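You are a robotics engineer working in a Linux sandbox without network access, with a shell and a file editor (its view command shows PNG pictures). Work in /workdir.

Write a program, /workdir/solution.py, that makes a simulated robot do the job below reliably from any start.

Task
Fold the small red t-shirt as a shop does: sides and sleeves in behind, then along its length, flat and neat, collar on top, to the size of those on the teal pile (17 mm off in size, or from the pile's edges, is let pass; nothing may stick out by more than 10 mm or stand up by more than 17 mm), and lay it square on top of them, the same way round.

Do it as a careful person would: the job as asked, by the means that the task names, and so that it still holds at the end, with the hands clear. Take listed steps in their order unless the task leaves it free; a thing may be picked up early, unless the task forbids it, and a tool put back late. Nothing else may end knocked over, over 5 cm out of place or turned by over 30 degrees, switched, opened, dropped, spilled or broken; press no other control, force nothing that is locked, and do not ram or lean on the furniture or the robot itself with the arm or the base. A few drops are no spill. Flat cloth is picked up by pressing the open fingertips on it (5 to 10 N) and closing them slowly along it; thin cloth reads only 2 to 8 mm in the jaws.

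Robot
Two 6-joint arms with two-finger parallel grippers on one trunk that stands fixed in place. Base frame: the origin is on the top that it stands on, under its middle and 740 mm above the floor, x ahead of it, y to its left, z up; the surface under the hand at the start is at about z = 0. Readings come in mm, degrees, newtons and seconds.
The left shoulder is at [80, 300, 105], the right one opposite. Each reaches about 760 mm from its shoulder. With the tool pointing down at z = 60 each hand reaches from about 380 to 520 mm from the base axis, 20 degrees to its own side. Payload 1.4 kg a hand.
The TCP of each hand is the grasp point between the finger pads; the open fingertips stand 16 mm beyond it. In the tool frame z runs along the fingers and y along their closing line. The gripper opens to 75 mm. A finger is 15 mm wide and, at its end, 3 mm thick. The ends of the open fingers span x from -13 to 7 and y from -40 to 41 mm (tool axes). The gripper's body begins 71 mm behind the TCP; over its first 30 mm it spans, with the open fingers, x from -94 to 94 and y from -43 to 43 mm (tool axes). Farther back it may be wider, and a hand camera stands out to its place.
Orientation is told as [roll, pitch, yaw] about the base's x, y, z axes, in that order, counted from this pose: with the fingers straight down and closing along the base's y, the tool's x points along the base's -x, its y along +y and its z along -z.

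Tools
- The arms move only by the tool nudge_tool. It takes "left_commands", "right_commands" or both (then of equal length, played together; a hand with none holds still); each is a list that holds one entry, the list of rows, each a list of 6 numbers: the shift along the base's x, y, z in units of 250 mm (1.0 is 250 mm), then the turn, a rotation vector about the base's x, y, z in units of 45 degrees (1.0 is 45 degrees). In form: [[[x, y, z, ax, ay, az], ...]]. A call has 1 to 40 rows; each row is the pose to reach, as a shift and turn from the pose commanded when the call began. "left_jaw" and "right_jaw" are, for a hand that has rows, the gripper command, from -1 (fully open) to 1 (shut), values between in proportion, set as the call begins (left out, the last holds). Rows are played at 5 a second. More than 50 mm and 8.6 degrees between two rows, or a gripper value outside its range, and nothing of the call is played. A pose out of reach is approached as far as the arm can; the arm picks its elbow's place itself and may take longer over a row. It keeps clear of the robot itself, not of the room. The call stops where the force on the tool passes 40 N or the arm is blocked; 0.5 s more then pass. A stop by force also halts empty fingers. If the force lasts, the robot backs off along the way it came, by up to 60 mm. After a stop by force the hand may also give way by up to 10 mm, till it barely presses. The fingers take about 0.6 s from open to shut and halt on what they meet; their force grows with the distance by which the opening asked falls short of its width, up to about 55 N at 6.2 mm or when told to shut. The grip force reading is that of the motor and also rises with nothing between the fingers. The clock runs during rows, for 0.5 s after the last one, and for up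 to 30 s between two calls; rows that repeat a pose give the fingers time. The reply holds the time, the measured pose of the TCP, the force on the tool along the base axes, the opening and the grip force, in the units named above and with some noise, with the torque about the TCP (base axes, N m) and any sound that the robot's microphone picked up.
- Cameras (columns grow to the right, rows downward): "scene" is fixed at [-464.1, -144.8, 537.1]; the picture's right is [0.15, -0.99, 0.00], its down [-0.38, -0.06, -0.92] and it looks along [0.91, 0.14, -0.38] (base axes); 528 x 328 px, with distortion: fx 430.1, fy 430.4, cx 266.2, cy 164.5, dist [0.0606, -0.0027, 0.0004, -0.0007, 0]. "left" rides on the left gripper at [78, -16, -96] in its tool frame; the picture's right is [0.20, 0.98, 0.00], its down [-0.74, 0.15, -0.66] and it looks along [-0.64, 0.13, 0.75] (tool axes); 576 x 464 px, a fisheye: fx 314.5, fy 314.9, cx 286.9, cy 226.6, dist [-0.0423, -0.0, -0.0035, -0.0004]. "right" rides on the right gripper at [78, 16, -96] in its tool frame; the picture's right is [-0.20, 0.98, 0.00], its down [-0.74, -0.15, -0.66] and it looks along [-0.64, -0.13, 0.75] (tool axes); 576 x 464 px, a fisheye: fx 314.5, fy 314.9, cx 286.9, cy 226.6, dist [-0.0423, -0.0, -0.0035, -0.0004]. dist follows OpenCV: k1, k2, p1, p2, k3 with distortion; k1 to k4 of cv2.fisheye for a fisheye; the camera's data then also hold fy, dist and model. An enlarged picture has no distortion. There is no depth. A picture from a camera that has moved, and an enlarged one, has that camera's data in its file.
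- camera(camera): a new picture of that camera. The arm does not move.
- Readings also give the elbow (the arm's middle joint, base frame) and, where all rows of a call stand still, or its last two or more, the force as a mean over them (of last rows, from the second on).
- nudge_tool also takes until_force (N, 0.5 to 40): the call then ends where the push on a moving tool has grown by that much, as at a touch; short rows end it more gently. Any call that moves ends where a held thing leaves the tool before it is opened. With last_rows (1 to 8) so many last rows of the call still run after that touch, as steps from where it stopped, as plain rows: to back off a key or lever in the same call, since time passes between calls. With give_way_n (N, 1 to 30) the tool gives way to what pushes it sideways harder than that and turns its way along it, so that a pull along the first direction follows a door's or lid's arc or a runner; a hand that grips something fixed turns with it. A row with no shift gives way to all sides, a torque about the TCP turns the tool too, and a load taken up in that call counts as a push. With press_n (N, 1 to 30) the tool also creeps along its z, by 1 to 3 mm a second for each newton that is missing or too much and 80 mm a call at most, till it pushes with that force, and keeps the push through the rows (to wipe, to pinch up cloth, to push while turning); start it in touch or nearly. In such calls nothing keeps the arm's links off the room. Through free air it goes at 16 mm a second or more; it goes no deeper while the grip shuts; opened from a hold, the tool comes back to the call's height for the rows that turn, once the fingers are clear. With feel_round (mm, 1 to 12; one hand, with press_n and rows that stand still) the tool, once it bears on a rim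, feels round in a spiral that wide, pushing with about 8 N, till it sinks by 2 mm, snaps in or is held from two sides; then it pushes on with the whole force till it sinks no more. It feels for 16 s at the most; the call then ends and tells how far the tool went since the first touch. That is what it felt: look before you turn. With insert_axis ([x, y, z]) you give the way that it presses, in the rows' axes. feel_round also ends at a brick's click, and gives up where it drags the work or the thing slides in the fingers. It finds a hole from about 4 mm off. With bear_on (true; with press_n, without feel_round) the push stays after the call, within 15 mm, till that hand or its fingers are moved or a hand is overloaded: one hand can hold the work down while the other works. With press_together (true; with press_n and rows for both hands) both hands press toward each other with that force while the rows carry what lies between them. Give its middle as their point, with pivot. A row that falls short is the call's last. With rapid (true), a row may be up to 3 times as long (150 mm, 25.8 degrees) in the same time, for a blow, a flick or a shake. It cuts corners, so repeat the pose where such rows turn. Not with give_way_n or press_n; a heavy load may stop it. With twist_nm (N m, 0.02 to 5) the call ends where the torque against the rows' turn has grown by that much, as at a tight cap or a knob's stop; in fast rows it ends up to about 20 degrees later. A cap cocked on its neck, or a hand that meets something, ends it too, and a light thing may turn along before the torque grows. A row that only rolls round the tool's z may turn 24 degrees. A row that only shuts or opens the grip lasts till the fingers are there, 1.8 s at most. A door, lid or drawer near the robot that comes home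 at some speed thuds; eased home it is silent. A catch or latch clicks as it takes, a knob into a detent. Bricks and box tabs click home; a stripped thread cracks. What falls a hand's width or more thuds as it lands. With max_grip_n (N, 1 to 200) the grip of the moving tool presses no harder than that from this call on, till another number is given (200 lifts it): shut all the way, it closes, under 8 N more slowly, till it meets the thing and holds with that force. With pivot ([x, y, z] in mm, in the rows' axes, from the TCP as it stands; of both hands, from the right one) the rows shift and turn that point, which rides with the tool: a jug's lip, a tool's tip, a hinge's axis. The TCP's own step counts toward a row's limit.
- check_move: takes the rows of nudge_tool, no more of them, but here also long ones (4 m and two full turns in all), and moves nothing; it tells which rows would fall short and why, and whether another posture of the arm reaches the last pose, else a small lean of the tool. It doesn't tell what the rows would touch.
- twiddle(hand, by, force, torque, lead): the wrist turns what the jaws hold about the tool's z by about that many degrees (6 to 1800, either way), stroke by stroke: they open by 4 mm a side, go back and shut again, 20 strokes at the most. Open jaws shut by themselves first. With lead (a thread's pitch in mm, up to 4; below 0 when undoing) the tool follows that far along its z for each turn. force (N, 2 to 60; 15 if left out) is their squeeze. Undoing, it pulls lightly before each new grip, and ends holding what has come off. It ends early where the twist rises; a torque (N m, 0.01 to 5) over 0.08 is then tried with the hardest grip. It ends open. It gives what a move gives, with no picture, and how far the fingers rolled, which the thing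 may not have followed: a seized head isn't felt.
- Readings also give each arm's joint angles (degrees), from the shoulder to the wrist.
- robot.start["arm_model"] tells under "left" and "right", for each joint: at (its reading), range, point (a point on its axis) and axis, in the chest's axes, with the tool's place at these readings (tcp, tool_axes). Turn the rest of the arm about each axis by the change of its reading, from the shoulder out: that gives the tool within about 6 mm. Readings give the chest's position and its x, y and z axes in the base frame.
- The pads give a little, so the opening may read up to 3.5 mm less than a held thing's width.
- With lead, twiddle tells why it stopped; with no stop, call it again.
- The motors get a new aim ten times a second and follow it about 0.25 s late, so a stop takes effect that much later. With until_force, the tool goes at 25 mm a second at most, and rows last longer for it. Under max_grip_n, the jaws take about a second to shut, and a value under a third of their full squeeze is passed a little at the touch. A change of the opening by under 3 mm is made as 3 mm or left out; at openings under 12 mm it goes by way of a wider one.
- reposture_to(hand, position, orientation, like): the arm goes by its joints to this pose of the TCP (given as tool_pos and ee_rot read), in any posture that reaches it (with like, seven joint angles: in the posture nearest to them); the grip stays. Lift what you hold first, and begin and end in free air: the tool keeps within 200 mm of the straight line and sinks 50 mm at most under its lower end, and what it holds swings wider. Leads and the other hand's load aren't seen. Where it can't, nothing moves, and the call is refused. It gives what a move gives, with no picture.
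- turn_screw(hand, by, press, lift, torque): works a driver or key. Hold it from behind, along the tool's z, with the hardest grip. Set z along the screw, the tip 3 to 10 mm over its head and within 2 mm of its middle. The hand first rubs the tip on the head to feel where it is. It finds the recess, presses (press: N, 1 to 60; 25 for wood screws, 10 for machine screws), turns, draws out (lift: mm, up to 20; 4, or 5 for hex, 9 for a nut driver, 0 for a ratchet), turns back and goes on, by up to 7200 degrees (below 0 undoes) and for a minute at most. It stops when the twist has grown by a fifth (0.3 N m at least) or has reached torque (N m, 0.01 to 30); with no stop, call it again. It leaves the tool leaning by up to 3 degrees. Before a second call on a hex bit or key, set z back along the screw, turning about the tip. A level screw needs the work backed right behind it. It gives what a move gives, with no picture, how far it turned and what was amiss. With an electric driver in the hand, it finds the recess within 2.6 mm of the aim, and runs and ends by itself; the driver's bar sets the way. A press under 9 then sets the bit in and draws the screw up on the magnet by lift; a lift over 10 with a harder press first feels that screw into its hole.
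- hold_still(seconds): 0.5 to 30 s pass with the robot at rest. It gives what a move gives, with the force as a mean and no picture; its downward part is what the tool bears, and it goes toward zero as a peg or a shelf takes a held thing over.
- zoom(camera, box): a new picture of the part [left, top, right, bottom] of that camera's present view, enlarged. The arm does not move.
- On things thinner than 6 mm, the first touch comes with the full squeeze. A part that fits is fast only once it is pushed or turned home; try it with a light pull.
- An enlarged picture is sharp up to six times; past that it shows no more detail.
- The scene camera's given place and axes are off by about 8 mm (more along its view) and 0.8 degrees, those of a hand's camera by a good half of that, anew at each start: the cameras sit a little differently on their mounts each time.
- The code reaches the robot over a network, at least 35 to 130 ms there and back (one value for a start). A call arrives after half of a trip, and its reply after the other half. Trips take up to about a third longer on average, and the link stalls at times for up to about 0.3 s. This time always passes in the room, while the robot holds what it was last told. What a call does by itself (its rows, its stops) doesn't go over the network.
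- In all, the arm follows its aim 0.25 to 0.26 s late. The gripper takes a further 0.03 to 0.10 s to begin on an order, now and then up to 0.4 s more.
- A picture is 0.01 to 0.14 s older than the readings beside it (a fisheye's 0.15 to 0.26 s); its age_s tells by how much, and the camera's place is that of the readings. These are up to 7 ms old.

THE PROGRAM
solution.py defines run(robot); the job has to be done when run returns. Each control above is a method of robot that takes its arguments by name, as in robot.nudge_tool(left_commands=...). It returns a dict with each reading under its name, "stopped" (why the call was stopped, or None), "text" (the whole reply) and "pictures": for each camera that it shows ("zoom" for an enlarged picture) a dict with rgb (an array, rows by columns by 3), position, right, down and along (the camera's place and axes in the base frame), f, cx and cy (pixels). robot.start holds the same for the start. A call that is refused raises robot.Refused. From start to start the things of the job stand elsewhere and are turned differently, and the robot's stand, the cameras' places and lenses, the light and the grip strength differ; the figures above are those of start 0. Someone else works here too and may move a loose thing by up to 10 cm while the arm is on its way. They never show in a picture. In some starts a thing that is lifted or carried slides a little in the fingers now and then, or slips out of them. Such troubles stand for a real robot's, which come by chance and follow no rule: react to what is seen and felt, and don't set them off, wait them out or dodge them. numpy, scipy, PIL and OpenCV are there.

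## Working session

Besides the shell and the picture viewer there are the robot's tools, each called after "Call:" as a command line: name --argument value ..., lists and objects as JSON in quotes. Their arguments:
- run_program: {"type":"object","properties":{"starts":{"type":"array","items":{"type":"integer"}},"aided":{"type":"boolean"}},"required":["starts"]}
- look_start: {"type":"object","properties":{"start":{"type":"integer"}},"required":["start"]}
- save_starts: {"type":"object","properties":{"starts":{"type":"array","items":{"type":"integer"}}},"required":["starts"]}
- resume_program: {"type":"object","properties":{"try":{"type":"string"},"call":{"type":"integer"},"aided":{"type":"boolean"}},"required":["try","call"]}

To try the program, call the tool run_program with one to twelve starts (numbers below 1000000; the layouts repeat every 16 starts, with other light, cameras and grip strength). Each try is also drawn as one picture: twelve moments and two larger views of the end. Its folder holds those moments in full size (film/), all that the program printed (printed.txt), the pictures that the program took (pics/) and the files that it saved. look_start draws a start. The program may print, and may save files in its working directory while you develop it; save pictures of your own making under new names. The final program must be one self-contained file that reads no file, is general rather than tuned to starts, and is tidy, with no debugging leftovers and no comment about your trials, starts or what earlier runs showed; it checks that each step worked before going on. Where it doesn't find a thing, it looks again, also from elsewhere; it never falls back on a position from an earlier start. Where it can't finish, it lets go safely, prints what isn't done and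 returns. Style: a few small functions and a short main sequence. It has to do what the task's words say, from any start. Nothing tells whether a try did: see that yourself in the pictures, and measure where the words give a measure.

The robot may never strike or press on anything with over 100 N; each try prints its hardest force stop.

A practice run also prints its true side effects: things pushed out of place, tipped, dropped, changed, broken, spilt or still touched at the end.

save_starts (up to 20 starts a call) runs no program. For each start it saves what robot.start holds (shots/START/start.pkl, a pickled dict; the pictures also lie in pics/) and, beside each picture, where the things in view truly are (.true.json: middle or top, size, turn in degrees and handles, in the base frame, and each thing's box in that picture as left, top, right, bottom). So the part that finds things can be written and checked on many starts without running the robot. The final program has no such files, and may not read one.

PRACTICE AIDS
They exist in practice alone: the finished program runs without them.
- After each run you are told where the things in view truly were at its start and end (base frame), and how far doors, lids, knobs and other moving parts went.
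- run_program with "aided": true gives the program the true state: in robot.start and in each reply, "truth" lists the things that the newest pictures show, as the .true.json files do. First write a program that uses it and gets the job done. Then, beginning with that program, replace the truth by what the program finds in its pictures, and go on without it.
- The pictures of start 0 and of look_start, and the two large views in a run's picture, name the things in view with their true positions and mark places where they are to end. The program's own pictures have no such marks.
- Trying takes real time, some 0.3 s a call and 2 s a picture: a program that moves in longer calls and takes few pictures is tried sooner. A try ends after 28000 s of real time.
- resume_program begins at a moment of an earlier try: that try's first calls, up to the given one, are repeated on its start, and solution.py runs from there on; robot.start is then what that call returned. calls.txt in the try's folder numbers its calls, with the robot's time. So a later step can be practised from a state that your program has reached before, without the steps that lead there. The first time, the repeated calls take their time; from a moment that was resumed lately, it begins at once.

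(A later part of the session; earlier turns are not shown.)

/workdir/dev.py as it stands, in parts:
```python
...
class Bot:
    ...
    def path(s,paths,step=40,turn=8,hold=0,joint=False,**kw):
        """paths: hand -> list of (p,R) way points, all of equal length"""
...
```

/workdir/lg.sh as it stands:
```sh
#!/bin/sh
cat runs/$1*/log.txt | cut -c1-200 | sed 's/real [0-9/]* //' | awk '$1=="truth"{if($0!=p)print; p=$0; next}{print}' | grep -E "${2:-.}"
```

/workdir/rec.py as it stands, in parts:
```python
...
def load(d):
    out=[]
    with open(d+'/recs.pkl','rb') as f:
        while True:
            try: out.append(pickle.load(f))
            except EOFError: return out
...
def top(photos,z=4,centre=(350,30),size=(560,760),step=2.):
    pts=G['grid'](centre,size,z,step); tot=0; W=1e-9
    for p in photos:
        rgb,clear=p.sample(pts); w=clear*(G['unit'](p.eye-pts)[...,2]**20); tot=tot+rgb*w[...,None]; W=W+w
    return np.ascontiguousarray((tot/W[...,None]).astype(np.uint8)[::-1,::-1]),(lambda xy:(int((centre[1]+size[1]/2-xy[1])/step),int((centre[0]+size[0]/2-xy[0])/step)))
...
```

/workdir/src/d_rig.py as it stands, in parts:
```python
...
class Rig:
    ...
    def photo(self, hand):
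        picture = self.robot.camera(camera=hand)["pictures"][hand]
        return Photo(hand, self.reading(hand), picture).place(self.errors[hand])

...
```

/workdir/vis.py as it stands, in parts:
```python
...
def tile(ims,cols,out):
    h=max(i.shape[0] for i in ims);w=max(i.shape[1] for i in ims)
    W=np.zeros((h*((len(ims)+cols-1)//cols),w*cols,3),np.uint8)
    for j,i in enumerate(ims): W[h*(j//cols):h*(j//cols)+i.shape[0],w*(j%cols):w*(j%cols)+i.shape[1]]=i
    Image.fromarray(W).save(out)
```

```bash
cd /workdir && cat > /tmp/s.py <<'EOF'
import sys; sys.path.insert(0,'/workdir')
from hmap import *
ims=[]
for s,ns in ((35,(197,212,243)),(41,(212,))):
    R=load(f'runs/027_start{s}')
    for n in ns:
        g=[r for r in R if 'pic' in r and r['n'] in (n,n+1)]; P=[photo(r) for r in g]; c=(390,30)
        im,px=top(P,10,c,(440,440),440/450); im=np.clip((im/255.)**.7*300,0,255).astype(np.uint8); ims.append(im)
for s in (35,41):
    for r in load(f'runs/027_start{s}'):
        if 'close' in r and 198<r['n']<212: ims.append(cv2.resize(cv2.imdecode(r['close'],1)[:,56:520],(450,450)))
vis.tile(ims,4,'v/a.png')
EOF
python3 /tmp/s.py; grep -E "CORNER|SLEEVE|STRIP" runs/027_start35/log.txt;  sed -n '/^#199 /,/^#212 /p' runs/027_start35/log.txt | cut -c1-150 | sed 's/real [0-9/]* //;s/fold_sides.insist.//' | uniq
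```

```text
   CORNER 155,13 0 spot 20,156 line 88
   SLEEVE 151,13 0 spot 313,192 line 92
   CORNER 151,17 0 spot 16,-162 line -92
   SLEEVE 155,57 -6 spot 311,-199 line -106
   STRIP 438,209 362,14 2 edges 85,-89 93,-95 105,-97 101,-101 91,-89 81,-95
   STRIP 438,209 315,10 3 edges 77,-77 89,-89 95,-93 105,-101 99,-95 81,-97
#199 t=342 fold_sleeve/turn_over/pinch/pinch/withdraw n=5 | r 355,-338,412 48,28,-97 F-1,2,-4 w75.0 g0 
#200 t=345 fold_sleeve/turn_over/pinch/pinch n=13 | l 469,195,70 -7,-1,13 F-6,2,-2 w27.5 g0 
#201 t=346 fold_sleeve/turn_over/pinch/pinch n=2 | l 469,193,26 -7,-1,12 F2,0,0 w27.5 g0 
#202 t=347 fold_sleeve/turn_over/pinch/pinch/press n=4 | l 470,192,15 -7,-1,12 F1,0,2 w27.5 g0 
#203 t=349 fold_sleeve/turn_over/pinch/pinch/press n=4 | l 470,192,14 -7,-1,12 F2,2,5 w27.4 g0 
#204 t=351 fold_sleeve/turn_over/pinch/pinch n=1 | l 471,188,14 -8,-1,12 F2,-1,7 w3.4 g50 
   truth 152,-146,6 179,36,18 497,183,13 503,-161,21 neck 581,19,2 open 0.84 top 27.0
#206 t=354 fold_sleeve/turn_over n=13 | l 463,9,19 10,-30,18 F-4,4,0 w3.2 g51 
#207 t=355 fold_sleeve/turn_over n=1 | l 464,4,26 9,-30,18 F6,-6,2 w3.2 g51 
   truth 152,-146,6 181,35,19 500,10,24 503,-161,21 neck 581,18,2 open 0.75 top 37.0
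#209 t=356 fold_sleeve/turn_over/let_go/let_go n=1 | l 464,3,25 9,-30,19 F1,-2,1 w28.2 g0 
#210 t=358 fold_sleeve/turn_over/let_go/let_go n=8 | l 466,149,165 17,-34,16 F2,-2,1 w28.2 g0 
#211 t=362 fold_corner/overview n=15 | l 314,151,414 -47,28,58 F1,-1,2 w75.0 g0 | r 316,-148,413 48,28,-59 F1,-2,1 w75.0
   truth 152,-146,6 181,35,19 503,3,17 503,-161,21 neck 581,18,2 open 0.76 top 36.0
   CORNER 151,17 0 spot 16,-162 line -92
#214 t=364 fold_corner/turn_over/pinch/pinch/withdraw n=5 | l 357,341,406 -47,28,97 F1,1,3 w75.0 g0 
#215 t=368 fold_corner/turn_over/pinch/pinch n=17 | r 167,-134,67 4,-2,2 F1,2,2 w27.8 g0 
#216 t=369 fold_corner/turn_over/pinch/pinch n=2 | r 164,-136,28 5,-3,2 F2,2,1 w27.8 g0 
#217 t=371 fold_corner/turn_over/pinch/pinch/press n=4 | r 164,-135,19 5,-2,2 F0,-1,7 w27.8 g1 
#218 t=372 fold_corner/turn_over/pinch/pinch/press n=4 | r 164,-135,19 5,-2,2 F0,-1,6 w27.8 g0 
#219 t=374 fold_corner/turn_over/pinch/pinch n=1 | r 165,-132,19 6,-2,2 F-1,-1,8 w2.1 g51 
   truth 151,-133,4 178,33,19 503,3,17 504,-161,21 neck 581,18,2 open 0.75 top 36.0
#221 t=376 fold_corner/turn_over n=8 | r 174,-12,22 -25,-3,2 F-1,-5,1 w2.2 g51 
#222 t=377 fold_corner/turn_over n=1 | r 174,-9,29 -25,-3,2 F-1,-4,-1 w2.2 g51 
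   truth 162,-17,14 178,33,19 502,3,17 484,-150,21 neck 580,16,2 open 0.64 top 36.0
#224 t=378 fold_corner/turn_over/let_go/let_go n=1 | r 175,-9,29 -25,-3,2 F0,1,1 w28.2 g0 
#225 t=380 fold_corner/turn_over/let_go/let_go n=8 | r 219,-149,168 -13,-23,-2 F0,3,1 w28.2 g0 
#226 t=384 fold_sleeve/overview n=16 | l 318,148,411 -48,29,59 F0,2,1 w75.0 g0 | r 315,-153,415 47,28,-58 F-1,1,-3 w74.9
   truth 168,-17,11 178,33,19 502,3,17 484,-150,21 neck 580,17,2 open 0.65 top 36.0
   SLEEVE 155,57 -6 spot 311,-199 line -106
#229 t=387 fold_sleeve/turn_over/pinch/pinch/withdraw n=5 | l 356,339,410 -48,28,97 F0,-1,-1 w75.0 g0 
#230 t=390 fold_sleeve/turn_over/pinch/pinch n=14 | r 447,-165,67 5,-2,-18 F4,1,2 w28.5 g0 
#231 t=391 fold_sleeve/turn_over/pinch/pinch n=2 | r 447,-166,28 4,-2,-18 F-3,-1,0 w28.5 g0 
#232 t=392 fold_sleeve/turn_over/pinch/pinch/press n=4 | r 448,-165,16 4,-2,-18 F-1,0,0 w28.5 g0 
#233 t=394 fold_sleeve/turn_over/pinch/pinch/press n=4 | r 448,-165,13 4,-2,-18 F2,0,7 w28.3 g0 
#234 t=395 fold_sleeve/turn_over/pinch/pinch/press n=4 | r 448,-165,14 4,-2,-18 F2,0,8 w28.3 g0 
#235 t=397 fold_sleeve/turn_over/pinch/pinch n=1 | r 450,-160,14 6,-2,-18 F2,-1,7 w1.9 g51 
   truth 168,-17,11 178,33,19 502,3,16 479,-161,14 neck 580,16,2 open 0.65 top 36.0
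#237 t=400 fold_sleeve/turn_over n=12 | r 461,4,19 -7,-30,-24 F1,0,2 w1.9 g51 
#238 t=401 fold_sleeve/turn_over n=1 | r 463,8,24 -6,-30,-25 F-6,-7,-2 w1.9 g51 
   truth 168,-14,12 178,33,19 502,8,16 488,-2,24 neck 581,18,2 open 0.55 top 37.0
#240 t=402 fold_sleeve/turn_over/let_go/let_go n=1 | r 463,9,24 -6,-30,-25 F-2,-3,-1 w28.0 g0 
#241 t=405 fold_sleeve/turn_over/let_go/let_go n=9 | r 464,-152,168 -12,-38,-24 F3,3,1 w28.0 g0 
#242 t=408 draw_in/pinch_end/overview n=15 | l 318,148,407 -47,28,59 F0,1,-1 w75.0 g0 | r 319,-150,416 48,27,-59 F1,0,0 
   truth 168,-14,11 178,34,19 509,28,17 497,14,12 neck 581,18,2 open 0.55 top 40.0
   STRIP 438,209 362,14 2 edges 85,-89 93,-95 105,-97 101,-101 91,-89 81,-95
#245 t=415 draw_in/pinch_end/pinch/pinch n=25 | l 157,85,74 9,-26,-95 F2,-3,1 w30.6 g0 | r 155,-70,77 -9,-25,94 F0,-1,-1
#246 t=416 draw_in/pinch_end/pinch/pinch n=2 | l 155,95,33 9,-26,-94 F0,-1,2 w30.6 g0 | r 154,-78,29 -10,-24,94 F1,-1,2 
#247 t=417 draw_in/pinch_end/pinch/pinch/press n=4 | l 156,90,23 9,-26,-94 F-1,0,0 w30.6 g0 | r 156,-74,21 -10,-24,94 F
#248 t=419 draw_in/pinch_end/pinch/pinch/press n=4 | l 156,90,23 9,-26,-95 F-1,5,8 w30.6 g1 | r 156,-75,21 -10,-24,94 F
#249 t=421 draw_in/pinch_end/pinch/pinch n=1 | l 159,79,21 9,-27,-95 F-1,2,7 w2.2 g51 | r 161,-61,21 -11,-27,95 F-1,-2,
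   truth 169,-5,16 176,20,20 499,29,17 487,15,12 neck 572,21,2 open 0.53 top 40.0
#252 t=423 draw_in n=4 | l 108,73,23 9,-26,-94 F3,-2,2 w2.2 g51 | r 106,-74,22 -9,-24,94 F1,1,4 w2.1 g51 
   truth 117,-14,21 127,14,21 456,24,17 445,10,12 neck 529,17,2 open 0.53 top 40.0
#255 t=424 draw_in/let_go/let_go n=1 | l 115,73,25 11,-25,-94 F2,-1,3 w29.9 g0 | r 107,-76,22 -10,-24,94 F2,1,2 w29.9 g0
#256 t=426 draw_in/let_go/let_go n=7 | l 207,163,161 5,-23,-94 F-3,1,-3 w30.2 g0 | r 212,-163,164 -7,-22,94 F-2,-1,-3 w3
#257 t=432 search/look_at/withdraw n=25 | r 355,-337,413 48,27,-97 F-1,4,-4 w30.1 g0 
#258 t=440 search/look_at n=37 | l 39,598,410 -48,27,-177 F1,0,-2 w75.0 g0 
   truth 117,-16,17 128,17,20 456,24,17 445,10,12 neck 529,17,2 open 0.53 top 40.0
#260 t=442 search/look_at n=5 | l 164,582,407 -47,28,159 F0,0,0 w75.0 g0 
   truth 117,-16,17 128,17,20 456,24,17 445,10,12 neck 529,17,2 open 0.53 top 40.0
#262 t=444 search/look_at n=6 | l 278,504,410 -47,28,133 F0,0,1 w75.0 g0 
   truth 117,-16,17 128,17,20 456,24,17 445,10,12 neck 529,17,2 open 0.53 top 40.0
   PILE 371,453 80 185,218
#264 t=448 move_pile/push_pile n=14 | l 387,581,102 -9,2,76 F-2,-1,0 w75.0 g0 
#265 t=450 move_pile/push_pile n=6 | l 383,561,34 -2,10,76 F3,3,1 w75.0 g0 
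#266 t=453 move_pile/push_pile n=15 | l 369,316,28 -2,12,87 F-2,1,0 w75.0 g0 
#267 t=455 move_pile/push_pile n=6 | l 363,336,187 -9,11,85 F1,0,-1 w75.0 g0 
#268 t=458 move_pile/search/look_at n=13 | l 246,535,411 -48,28,140 F0,0,1 w75.0 g0 
   truth 117,-16,17 128,17,20 456,24,17 445,10,12 neck 529,17,2 open 0.53 top 40.0
#270 t=460 move_pile/search/look_at n=5 | l 328,433,409 -48,28,116 F0,1,2 w75.0 g0 
   truth 117,-16,17 128,17,20 456,24,17 445,10,12 neck 529,17,2 open 0.53 top 40.0
#272 t=462 move_pile/search/look_at n=6 | l 359,307,409 -48,28,90 F0,0,-1 w75.0 g0 
   truth 117,-16,17 128,17,20 456,24,17 445,10,12 neck 529,17,2 open 0.53 top 40.0
   PILE 365,212 6 217,187
#274 t=465 stack/insist/fold_onto/pinch_end/overview n=7 | l 317,146,410 -48,28,59 F0,0,1 w75.0 g0 | r 315,-149,411 47,29,-59 F0,0,0 w75.0
   truth 117,-16,17 128,17,20 456,24,17 445,10,12 neck 529,17,2 open 0.53 top 40.0
   STRIP 438,209 315,10 3 edges 77,-77 89,-89 95,-93 105,-101 99,-95 81,-97
#277 t=471 stack/insist/fold_onto/pinch_end/pinch/pinch n=26 | l 509,91,74 0,-28,-93 F-8,2,-3 w40.0 g0 | r 503,-64,77 -3,-26,98 F-9,-3,-3 
#278 t=472 stack/insist/fold_onto/pinch_end/pinch/pinch n=2 | l 509,95,32 -3,-26,-90 F8,-3,1 w40.0 g0 | r 505,-71,27 2,-24,96 F4,2,0 w40.0
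#279 t=474 stack/insist/fold_onto/pinch_end/pinch/pinch/press n=4 | l 508,92,21 -3,-26,-90 F3,0,1 w40.0 g0 | r 505,-69,17 1,-24,96 F3,1,1
#280 t=475 stack/insist/fold_onto/pinch_end/pinch/pinch/press n=4 | l 509,88,16 -3,-26,-90 F9,-2,4 w40.0 g0 | r 505,-67,16 1,-24,96 F4,0,
#281 t=477 stack/insist/fold_onto/pinch_end/pinch/pinch/press n=4 | l 508,87,14 -3,-26,-90 F2,1,5 w40.0 g0 | r 505,-65,15 1,-24,96 F-2,-3
#282 t=482 stack/insist/fold_onto/pinch_end/pinch/pinch n=1 | l 506,80,14 -3,-27,-90 F4,1,10 w4.2 g51 | r 505,-58,15 0,-25,96 F-2,-3,6 w2
   truth 128,-17,10 139,27,19 466,20,15 455,12,12 neck 528,15,5 open 0.52 top 40.0
#285 t=488 stack/insist/fold_onto/sweep n=20 | l 330,78,450 62,-47,-133 F2,1,0 w4.0 g51 | r 338,-73,449 -64,-43,136 F3,0,6 w2.6 g21 
   truth 325,-39,47 325,22,52 259,37,332 300,-11,318 neck 342,6,456 open 0.09 top 462.0
#287 t=491 stack/insist/fold_onto/sweep n=11 | l 317,285,506 76,-13,-125 F2,0,4 w3.8 g52 | r 329,129,503 -92,-57,167 F-2,-2,-5 w2.6 g20 
   truth 313,180,108 324,260,110 273,270,374 273,174,378 neck 326,213,517 open 0.09 top 523.0
#289 t=492 stack/insist/fold_onto/sweep n=1 | l 312,283,503 76,-13,-124 F0,1,2 w3.8 g51 | r 330,131,504 -92,-57,168 F1,0,0 w2.6 g20 
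#290 t=494 stack/insist/fold_onto/sweep n=10 | l 402,294,372 51,-23,-116 F-2,-2,-4 w3.8 g51 | r 417,141,369 -64,-54,141 F4,5,6 w2.6 g21 
   truth 320,156,51 316,252,58 358,251,239 363,186,238 neck 419,225,376 open 0.15 top 384.0
#292 t=497 stack/insist/fold_onto/sweep n=10 | l 506,304,263 35,-28,-108 F5,1,4 w3.8 g51 | r 521,151,259 -60,-49,136 F8,5,3 w2.6 g21 
   truth 323,156,52 317,254,58 459,256,130 475,192,124 neck 524,233,263 open 0.29 top 272.0
#294 t=501 stack/insist/fold_onto/sweep n=14 | l 314,281,106 32,-29,-100 F2,0,1 w3.8 g51 | r 333,131,108 -30,-32,103 F2,4,1 w2.6 g21 
   truth 323,156,53 317,253,55 377,269,50 438,174,50 neck 338,210,101 open 0.26 top 109.0
#296 t=502 stack/insist/fold_onto/sweep n=3 | l 283,281,86 38,-27,-101 F2,0,3 w3.8 g51 | r 297,129,84 -36,-32,105 F2,4,1 w2.6 g21 
   truth 318,159,50 310,255,43 362,267,50 419,172,51 neck 305,209,81 open 0.28 top 86.0
#298 t=503 stack/insist/fold_onto/sweep n=1 | l 282,280,85 39,-27,-101 F2,2,3 w3.8 g51 | r 297,128,83 -36,-32,105 F0,2,0 w2.6 g20 
   truth 317,158,49 310,255,43 361,267,50 418,172,51 neck 304,209,80 open 0.28 top 86.0
#301 t=504 stack/insist/fold_onto/let_go/let_go n=1 | l 280,281,82 38,-27,-100 F-1,0,-1 w27.8 g0 | r 297,128,83 -36,-32,105 F1,2,0 w28.5 g
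#302 t=507 stack/insist/fold_onto/let_go/let_go n=10 | l 273,278,169 38,-27,-101 F0,-1,-2 w27.8 g0 | r 263,-157,170 -35,-31,104 F0,1,2 w2
#303 t=512 stack/inspect_pack/look_at/withdraw n=24 | r 354,-337,413 48,27,-96 F0,2,-4 w28.5 g0 
#304 t=519 stack/inspect_pack/look_at n=30 | l 247,532,408 -48,28,141 F0,0,-1 w75.0 g0 
   truth 321,156,46 311,255,44 362,267,51 418,172,50 neck 271,211,43 open 0.31 top 86.0
#306 t=521 stack/inspect_pack/look_at n=5 | l 306,472,408 -47,29,124 F-1,1,-1 w75.0 g0 
   truth 321,156,46 311,255,44 362,267,51 418,172,50 neck 271,211,43 open 0.31 top 86.0
#308 t=522 stack/inspect_pack/look_at n=5 | l 345,387,411 -48,28,106 F-1,0,1 w75.0 g0 
   truth 321,156,46 311,255,44 362,267,51 418,172,50 neck 271,211,43 open 0.31 top 86.0
#310 t=524 stack/inspect_pack/look_at n=5 | l 361,301,409 -48,28,89 F0,1,2 w75.0 g0 
   truth 321,156,46 311,255,44 362,267,51 418,172,50 neck 271,211,43 open 0.31 top 86.0
   PACK -7,13,13,16 height 3,15,28,34,58
#312 t=529 stack/pat n=15 | l 447,300,190 0,-16,-3 F0,1,1 w26.2 g0 
#313 t=531 stack/pat n=4 | l 454,299,76 0,-2,-3 F1,0,1 w26.2 g0 
#314 t=532 stack/pat n=3 | l 455,300,66 0,-2,-3 F1,0,1 w26.2 g0 
#315 t=533 stack/pat n=2 | l 450,299,119 0,-3,-3 F-5,1,-3 w26.2 g0 
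#316 t=534 stack/pat n=2 | l 448,300,191 1,-16,-3 F-6,0,-5 w26.2 g0 
#317 t=539 stack/inspect_pack/look_at n=23 | l 250,534,411 -48,27,141 F0,0,1 w75.0 g0 
   truth 321,156,46 311,255,44 362,267,51 418,172,50 neck 271,211,43 open 0.31 top 86.0
#319 t=541 stack/inspect_pack/look_at n=5 | l 306,469,409 -47,28,124 F-1,1,3 w75.0 g0 
   truth 321,156,46 311,255,44 362,267,51 418,172,50 neck 271,211,43 open 0.31 top 86.0
#321 t=543 stack/inspect_pack/look_at n=5 | l 346,390,408 -48,28,106 F0,0,0 w75.0 g0 
   truth 321,156,46 311,255,44 362,267,51 418,172,50 neck 271,211,43 open 0.31 top 86.0
#323 t=544 stack/inspect_pack/look_at n=5 | l 360,301,410 -48,28,89 F1,1,2 w75.0 g0 
   truth 321,156,46 311,255,44 362,267,51 418,172,50 neck 271,211,43 open 0.31 top 86.0
   PACK -7,11,13,16 height 4,18,32,48,62
#325 t=550 stack/pat n=15 | l 443,300,193 0,-16,-2 F-6,0,-3 w25.8 g0 
#326 t=552 stack/pat n=4 | l 446,299,72 0,-1,-3 F1,0,1 w25.8 g0 
#327 t=553 stack/pat n=3 | l 446,299,63 0,-1,-3 F3,1,3 w25.8 g0 
#328 t=554 stack/pat n=2 | l 444,301,118 0,-3,-3 F5,0,1 w25.8 g0 
#329 t=555 stack/pat n=3 | l 450,261,80 0,-2,-2 F4,0,1 w25.8 g0 
#330 t=556 stack/pat n=3 | l 450,262,70 0,-2,-2 F1,1,1 w25.8 g0 
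#331 t=557 stack/pat n=2 | l 449,263,119 0,-3,-2 F0,-1,-2 w25.8 g0 
#332 t=559 stack/pat n=6 | l 410,146,79 -1,-2,-3 F0,0,1 w25.8 g0 
#333 t=560 stack/pat n=3 | l 410,147,69 -1,-2,-3 F0,0,2 w25.8 g0 
#334 t=561 stack/pat n=2 | l 409,147,119 -1,-3,-2 F-3,1,-2 w25.8 g0 
#335 t=563 stack/pat n=5 | l 310,151,79 -1,-2,-4 F2,0,2 w25.8 g0 
#336 t=564 stack/pat n=3 | l 311,151,69 -1,-1,-4 F1,0,1 w25.8 g0 
#337 t=565 stack/pat n=2 | l 307,151,121 0,0,-4 F-1,0,-2 w25.8 g0 
#338 t=566 stack/pat n=2 | l 311,148,190 -3,-6,-4 F3,-2,2 w25.8 g0 
#339 t=572 stack/inspect_pack/look_at n=24 | l 247,534,410 -47,28,141 F0,0,-2 w75.0 g0 
   truth 321,156,45 311,255,44 362,267,51 418,173,50 neck 271,210,43 open 0.32 top 80.0
#341 t=573 stack/inspect_pack/look_at n=5 | l 304,467,411 -48,28,124 F-1,0,-1 w75.0 g0 
   truth 321,156,45 311,255,44 362,267,51 418,173,50 neck 271,210,43 open 0.32 top 80.0
#343 t=575 stack/inspect_pack/look_at n=5 | l 346,391,407 -48,28,106 F-1,1,0 w75.0 g0 
   truth 321,156,45 311,255,44 362,267,51 418,173,50 neck 271,210,43 open 0.32 top 80.0
#345 t=577 stack/inspect_pack/look_at n=5 | l 360,301,410 -47,28,90 F0,1,2 w75.0 g0 
   truth 321,156,45 311,255,44 362,267,51 418,173,50 neck 271,210,43 open 0.32 top 80.0
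   PACK -7,13,13,17 height 4,15,24,39,57
#347 t=582 stack/pat n=15 | l 447,297,191 0,-16,-3 F-5,1,-4 w26.2 g0 
#348 t=584 stack/pat n=4 | l 448,300,75 0,-2,-3 F-1,0,0 w26.2 g0 
#349 t=585 stack/pat n=3 | l 448,300,66 0,-1,-3 F0,0,1 w26.2 g0 
#350 t=586 stack/pat n=2 | l 447,299,116 0,-3,-3 F-1,0,-3 w26.2 g0 
#351 t=588 stack/pat n=6 | l 347,197,80 -1,-2,-2 F2,0,2 w26.2 g0 
#352 t=589 stack/pat n=3 | l 347,197,71 -1,-2,-2 F1,0,1 w26.2 g0 
#353 t=590 stack/pat n=2 | l 345,198,123 0,0,-2 F-2,2,-2 w26.2 g0 
#354 t=592 stack/pat n=6 | l 470,161,78 -1,-5,-3 F5,-2,2 w26.2 g0 
#355 t=593 stack/pat n=3 | l 470,162,66 -1,-4,-3 F4,-1,2 w26.2 g0 
#356 t=594 stack/pat n=2 | l 471,163,119 -3,-9,-3 F3,-2,0 w26.2 g0 
#357 t=596 stack/pat n=5 | l 450,265,81 -1,-2,-2 F-4,0,-1 w26.2 g0 
#358 t=597 stack/pat n=3 | l 450,264,71 0,-2,-2 F1,-1,1 w26.2 g0 
#359 t=598 stack/pat n=2 | l 450,265,119 0,-3,-2 F-4,0,-3 w26.2 g0 
#360 t=599 stack/pat n=2 | l 450,265,190 -1,-16,-2 F-2,0,-3 w26.2 g0 
#361 t=604 stack/inspect_pack/look_at n=23 | l 248,533,414 -48,27,141 F2,0,1 w75.0 g0 
   truth 321,156,45 311,255,44 362,267,51 418,173,51 neck 271,210,43 open 0.32 top 81.0
#363 t=606 stack/inspect_pack/look_at n=5 | l 305,468,410 -48,29,124 F2,2,5 w75.0 g0 
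   truth 321,156,45 311,255,44 362,267,51 418,173,51 neck 271,210,43 open 0.32 top 81.0
#365 t=608 stack/inspect_pack/look_at n=5 | l 347,390,410 -48,28,106 F-1,0,0 w75.0 g0 
   truth 321,156,45 311,255,44 362,267,51 418,173,51 neck 271,210,43 open 0.32 top 81.0
#367 t=610 stack/inspect_pack/look_at n=5 | l 359,301,409 -48,28,89 F1,1,1 w75.0 g0 
   truth 321,156,45 311,255,44 362,267,51 418,173,51 neck 271,210,43 open 0.32 top 81.0
   PACK -7,12,12,16 height 4,15,27,52,64
#369 t=613 return_pile/search/look_at n=9 | l 246,531,409 -47,28,140 F1,0,-2 w75.0 g0 
   truth 321,156,45 311,255,44 362,267,51 418,173,51 neck 271,210,43 open 0.32 top 81.0
#371 t=615 return_pile/search/look_at n=5 | l 328,435,410 -48,28,116 F0,-1,-3 w75.0 g0 
   truth 321,156,45 311,255,44 362,267,51 418,173,51 neck 271,210,43 open 0.32 top 81.0
#373 t=617 return_pile/search/look_at n=6 | l 362,308,407 -47,28,91 F0,0,-1 w75.0 g0 
   truth 321,156,45 311,255,44 362,267,51 418,173,51 neck 271,210,43 open 0.32 top 81.0
   PILE 379,208 6 247,223
#375 t=624 return_pile/move_pile/push_pile n=29 | l 381,75,105 6,7,-86 F5,-6,1 w75.0 g0 
#376 t=626 return_pile/move_pile/push_pile n=6 | l 378,103,26 -1,12,-86 F4,-3,1 w75.0 g0 
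#377 t=629 return_pile/move_pile/push_pile n=15 | l 357,341,38 3,10,-99 F2,-4,6 w74.9 g0 
#378 t=631 return_pile/move_pile/push_pile n=6 | l 338,330,180 1,14,-98 F1,0,0 w75.0 g0 
#379 t=640 return_pile/move_pile/search/look_at n=40 | l 40,602,410 -47,28,-177 F-1,1,5 w75.0 g0 
#380 t=641 return_pile/move_pile/search/look_at n=1 | l 40,601,411 -47,28,-177 F0,0,1 w75.0 g0 
   truth 327,405,45 343,505,45 396,503,51 425,396,51 neck 293,470,43 open 0.31 top 81.0
#382 t=643 return_pile/move_pile/search/look_at n=5 | l 164,579,410 -48,28,159 F-2,0,2 w75.0 g0 
   truth 327,405,45 343,505,45 396,503,51 425,396,51 neck 293,470,43 open 0.31 top 81.0
#384 t=644 return_pile/move_pile/search/look_at n=6 | l 278,506,408 -48,28,132 F-1,-1,-1 w75.0 g0 
   truth 327,405,45 343,505,45 396,503,51 425,396,51 neck 293,470,43 open 0.31 top 81.0
   PILE 394,439 80 235,252
#386 t=648 return_pile/move_pile/search/look_at n=10 | l -28,583,411 -48,28,-164 F2,0,0 w75.0 g0 
   truth 327,405,45 343,505,45 396,503,51 425,396,51 neck 293,470,43 open 0.31 top 81.0
#388 t=649 return_pile/move_pile/search/look_at n=3 | l -18,589,409 -47,28,-165 F0,-2,-1 w75.0 g0 
   truth 327,405,45 343,505,45 396,503,51 425,396,51 neck 293,470,43 open 0.31 top 81.0
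#390 t=651 return_pile/move_pile/search/look_at n=5 | l 107,596,407 -47,28,170 F-2,0,1 w75.0 g0 
   truth 327,405,45 343,505,45 396,503,51 425,396,51 neck 293,470,43 open 0.31 top 81.0
#392 t=652 return_pile/move_pile/search/look_at n=5 | l 226,551,408 -48,28,146 F0,-1,-1 w75.0 g0 
   truth 327,405,45 343,505,45 396,503,51 425,396,51 neck 293,470,43 open 0.31 top 81.0
#394 t=654 return_pile/move_pile/search/look_at n=5 | l 313,463,411 -48,28,122 F0,1,-1 w75.0 g0 
   truth 327,405,45 343,505,45 396,503,51 425,396,51 neck 293,470,43 open 0.31 top 81.0
#396 t=656 return_pile/move_pile/search/look_at n=5 | l 355,347,410 -47,28,98 F0,0,1 w75.0 g0 
   truth 327,405,45 343,505,45 396,503,51 425,396,51 neck 293,470,43 open 0.31 top 81.0
   PILE 394,439 81 236,251
EXC Failed('find_pile sees nothing') ['run:1080', 'run:1030', 'return_pile:757', 'move_pile:748', 'search:564']
```

View /workdir/v/a.png

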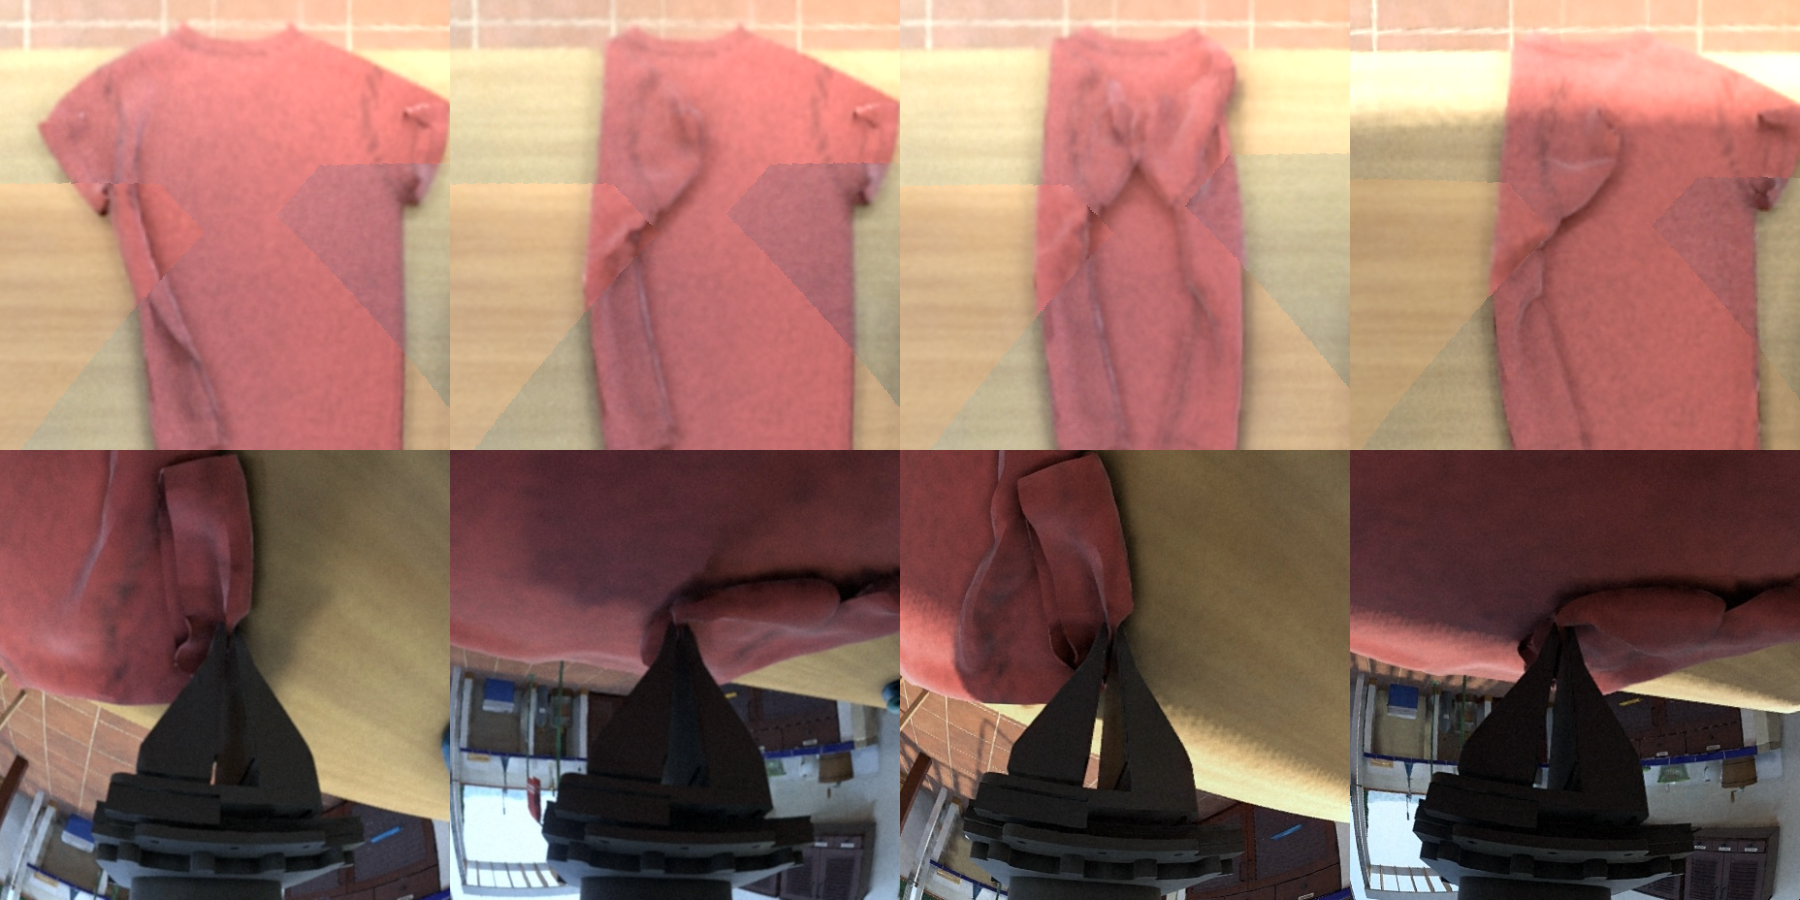

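```bash
cd /workdir; grep -E "^#(30|116|181|256|302) " runs/027_start35/log.txt | cut -c1-60; grep -n -A16 "def resumed" old/src026/y_exp.py; cat build.sh; for r in 023 025 026; do ls -d runs/${r}_*; tail -1 runs/${r}_*/log.txt | cut -c1-80; grep "^#" runs/${r}_*/log.txt | tail -1 | cut -c1-40; done; sed -n '178,184p' runs/027_start35/calls.txt | cut -c1-120
```

```text
#116 t=180 real 5/700 spread/insist/better_hold/overview n=1
#181 t=317 real 3/1417 fold_sides/insist/fold_corner/overvie
#256 t=426 real 7/1961 fold_sides/insist/draw_in/let_go/let_
#302 t=507 real 11/2304 stack/insist/fold_onto/let_go/let_go
3:def resumed(robot, folder):
4-    rig = Rig(robot)
5-    with open(f"/workdir/runs/{folder}/recs.pkl", "rb") as f:
6-        while True:
7-            r = pickle.load(f)
8-            if "errors" in r and "calib" not in r["where"]:
9-                rig.errors = r["errors"]
10-                return rig
11-
12-
13-def measure(rig, z):
14-    shirt = overview(rig, z)
15-    frame = outline_frame(shirt)
16-    u, v = frame.local(shirt.points).T
17-    note("   SIZE", I([np.ptp(u), np.ptp(v)]), I(frame.origin), round(frame.angle), "widths", [int(np.ptp(v[abs(u - a) < 3])) for a in np.linspace(u.min() + 25, u.max() - 35, 6)])
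18-    return shirt, frame, u.min(), u.max()
19-
#!/bin/sh
cd /workdir; cat src/[a-y]_*.py > final.py; cat final.py src/z_dev.py > solution.py
runs/023_start18
   SIZE 248,219 346,-6 9 widths [192, 215, 208, 194, 180, 168]
#35 t=339 real 4/333 flip_by_fold/measur
runs/025_start18
   SIZE 213,192 287,-8 -6 widths [187, 184, 190, 186, 181, 182]
#19 t=315 real 8/321 z_fold/measure/over
runs/026_start18
   SIZE 223,205 316,-7 -2 widths [184, 198, 200, 202, 196, 186]
#37 t=339 real 7/521 measure/overview n=
178 314.8 s nudge_tool
179 314.9 s camera
180 315.1 s camera
181 317.1 s nudge_tool
182 317.2 s camera
183 317.4 s camera
184 319.8 s nudge_tool
```

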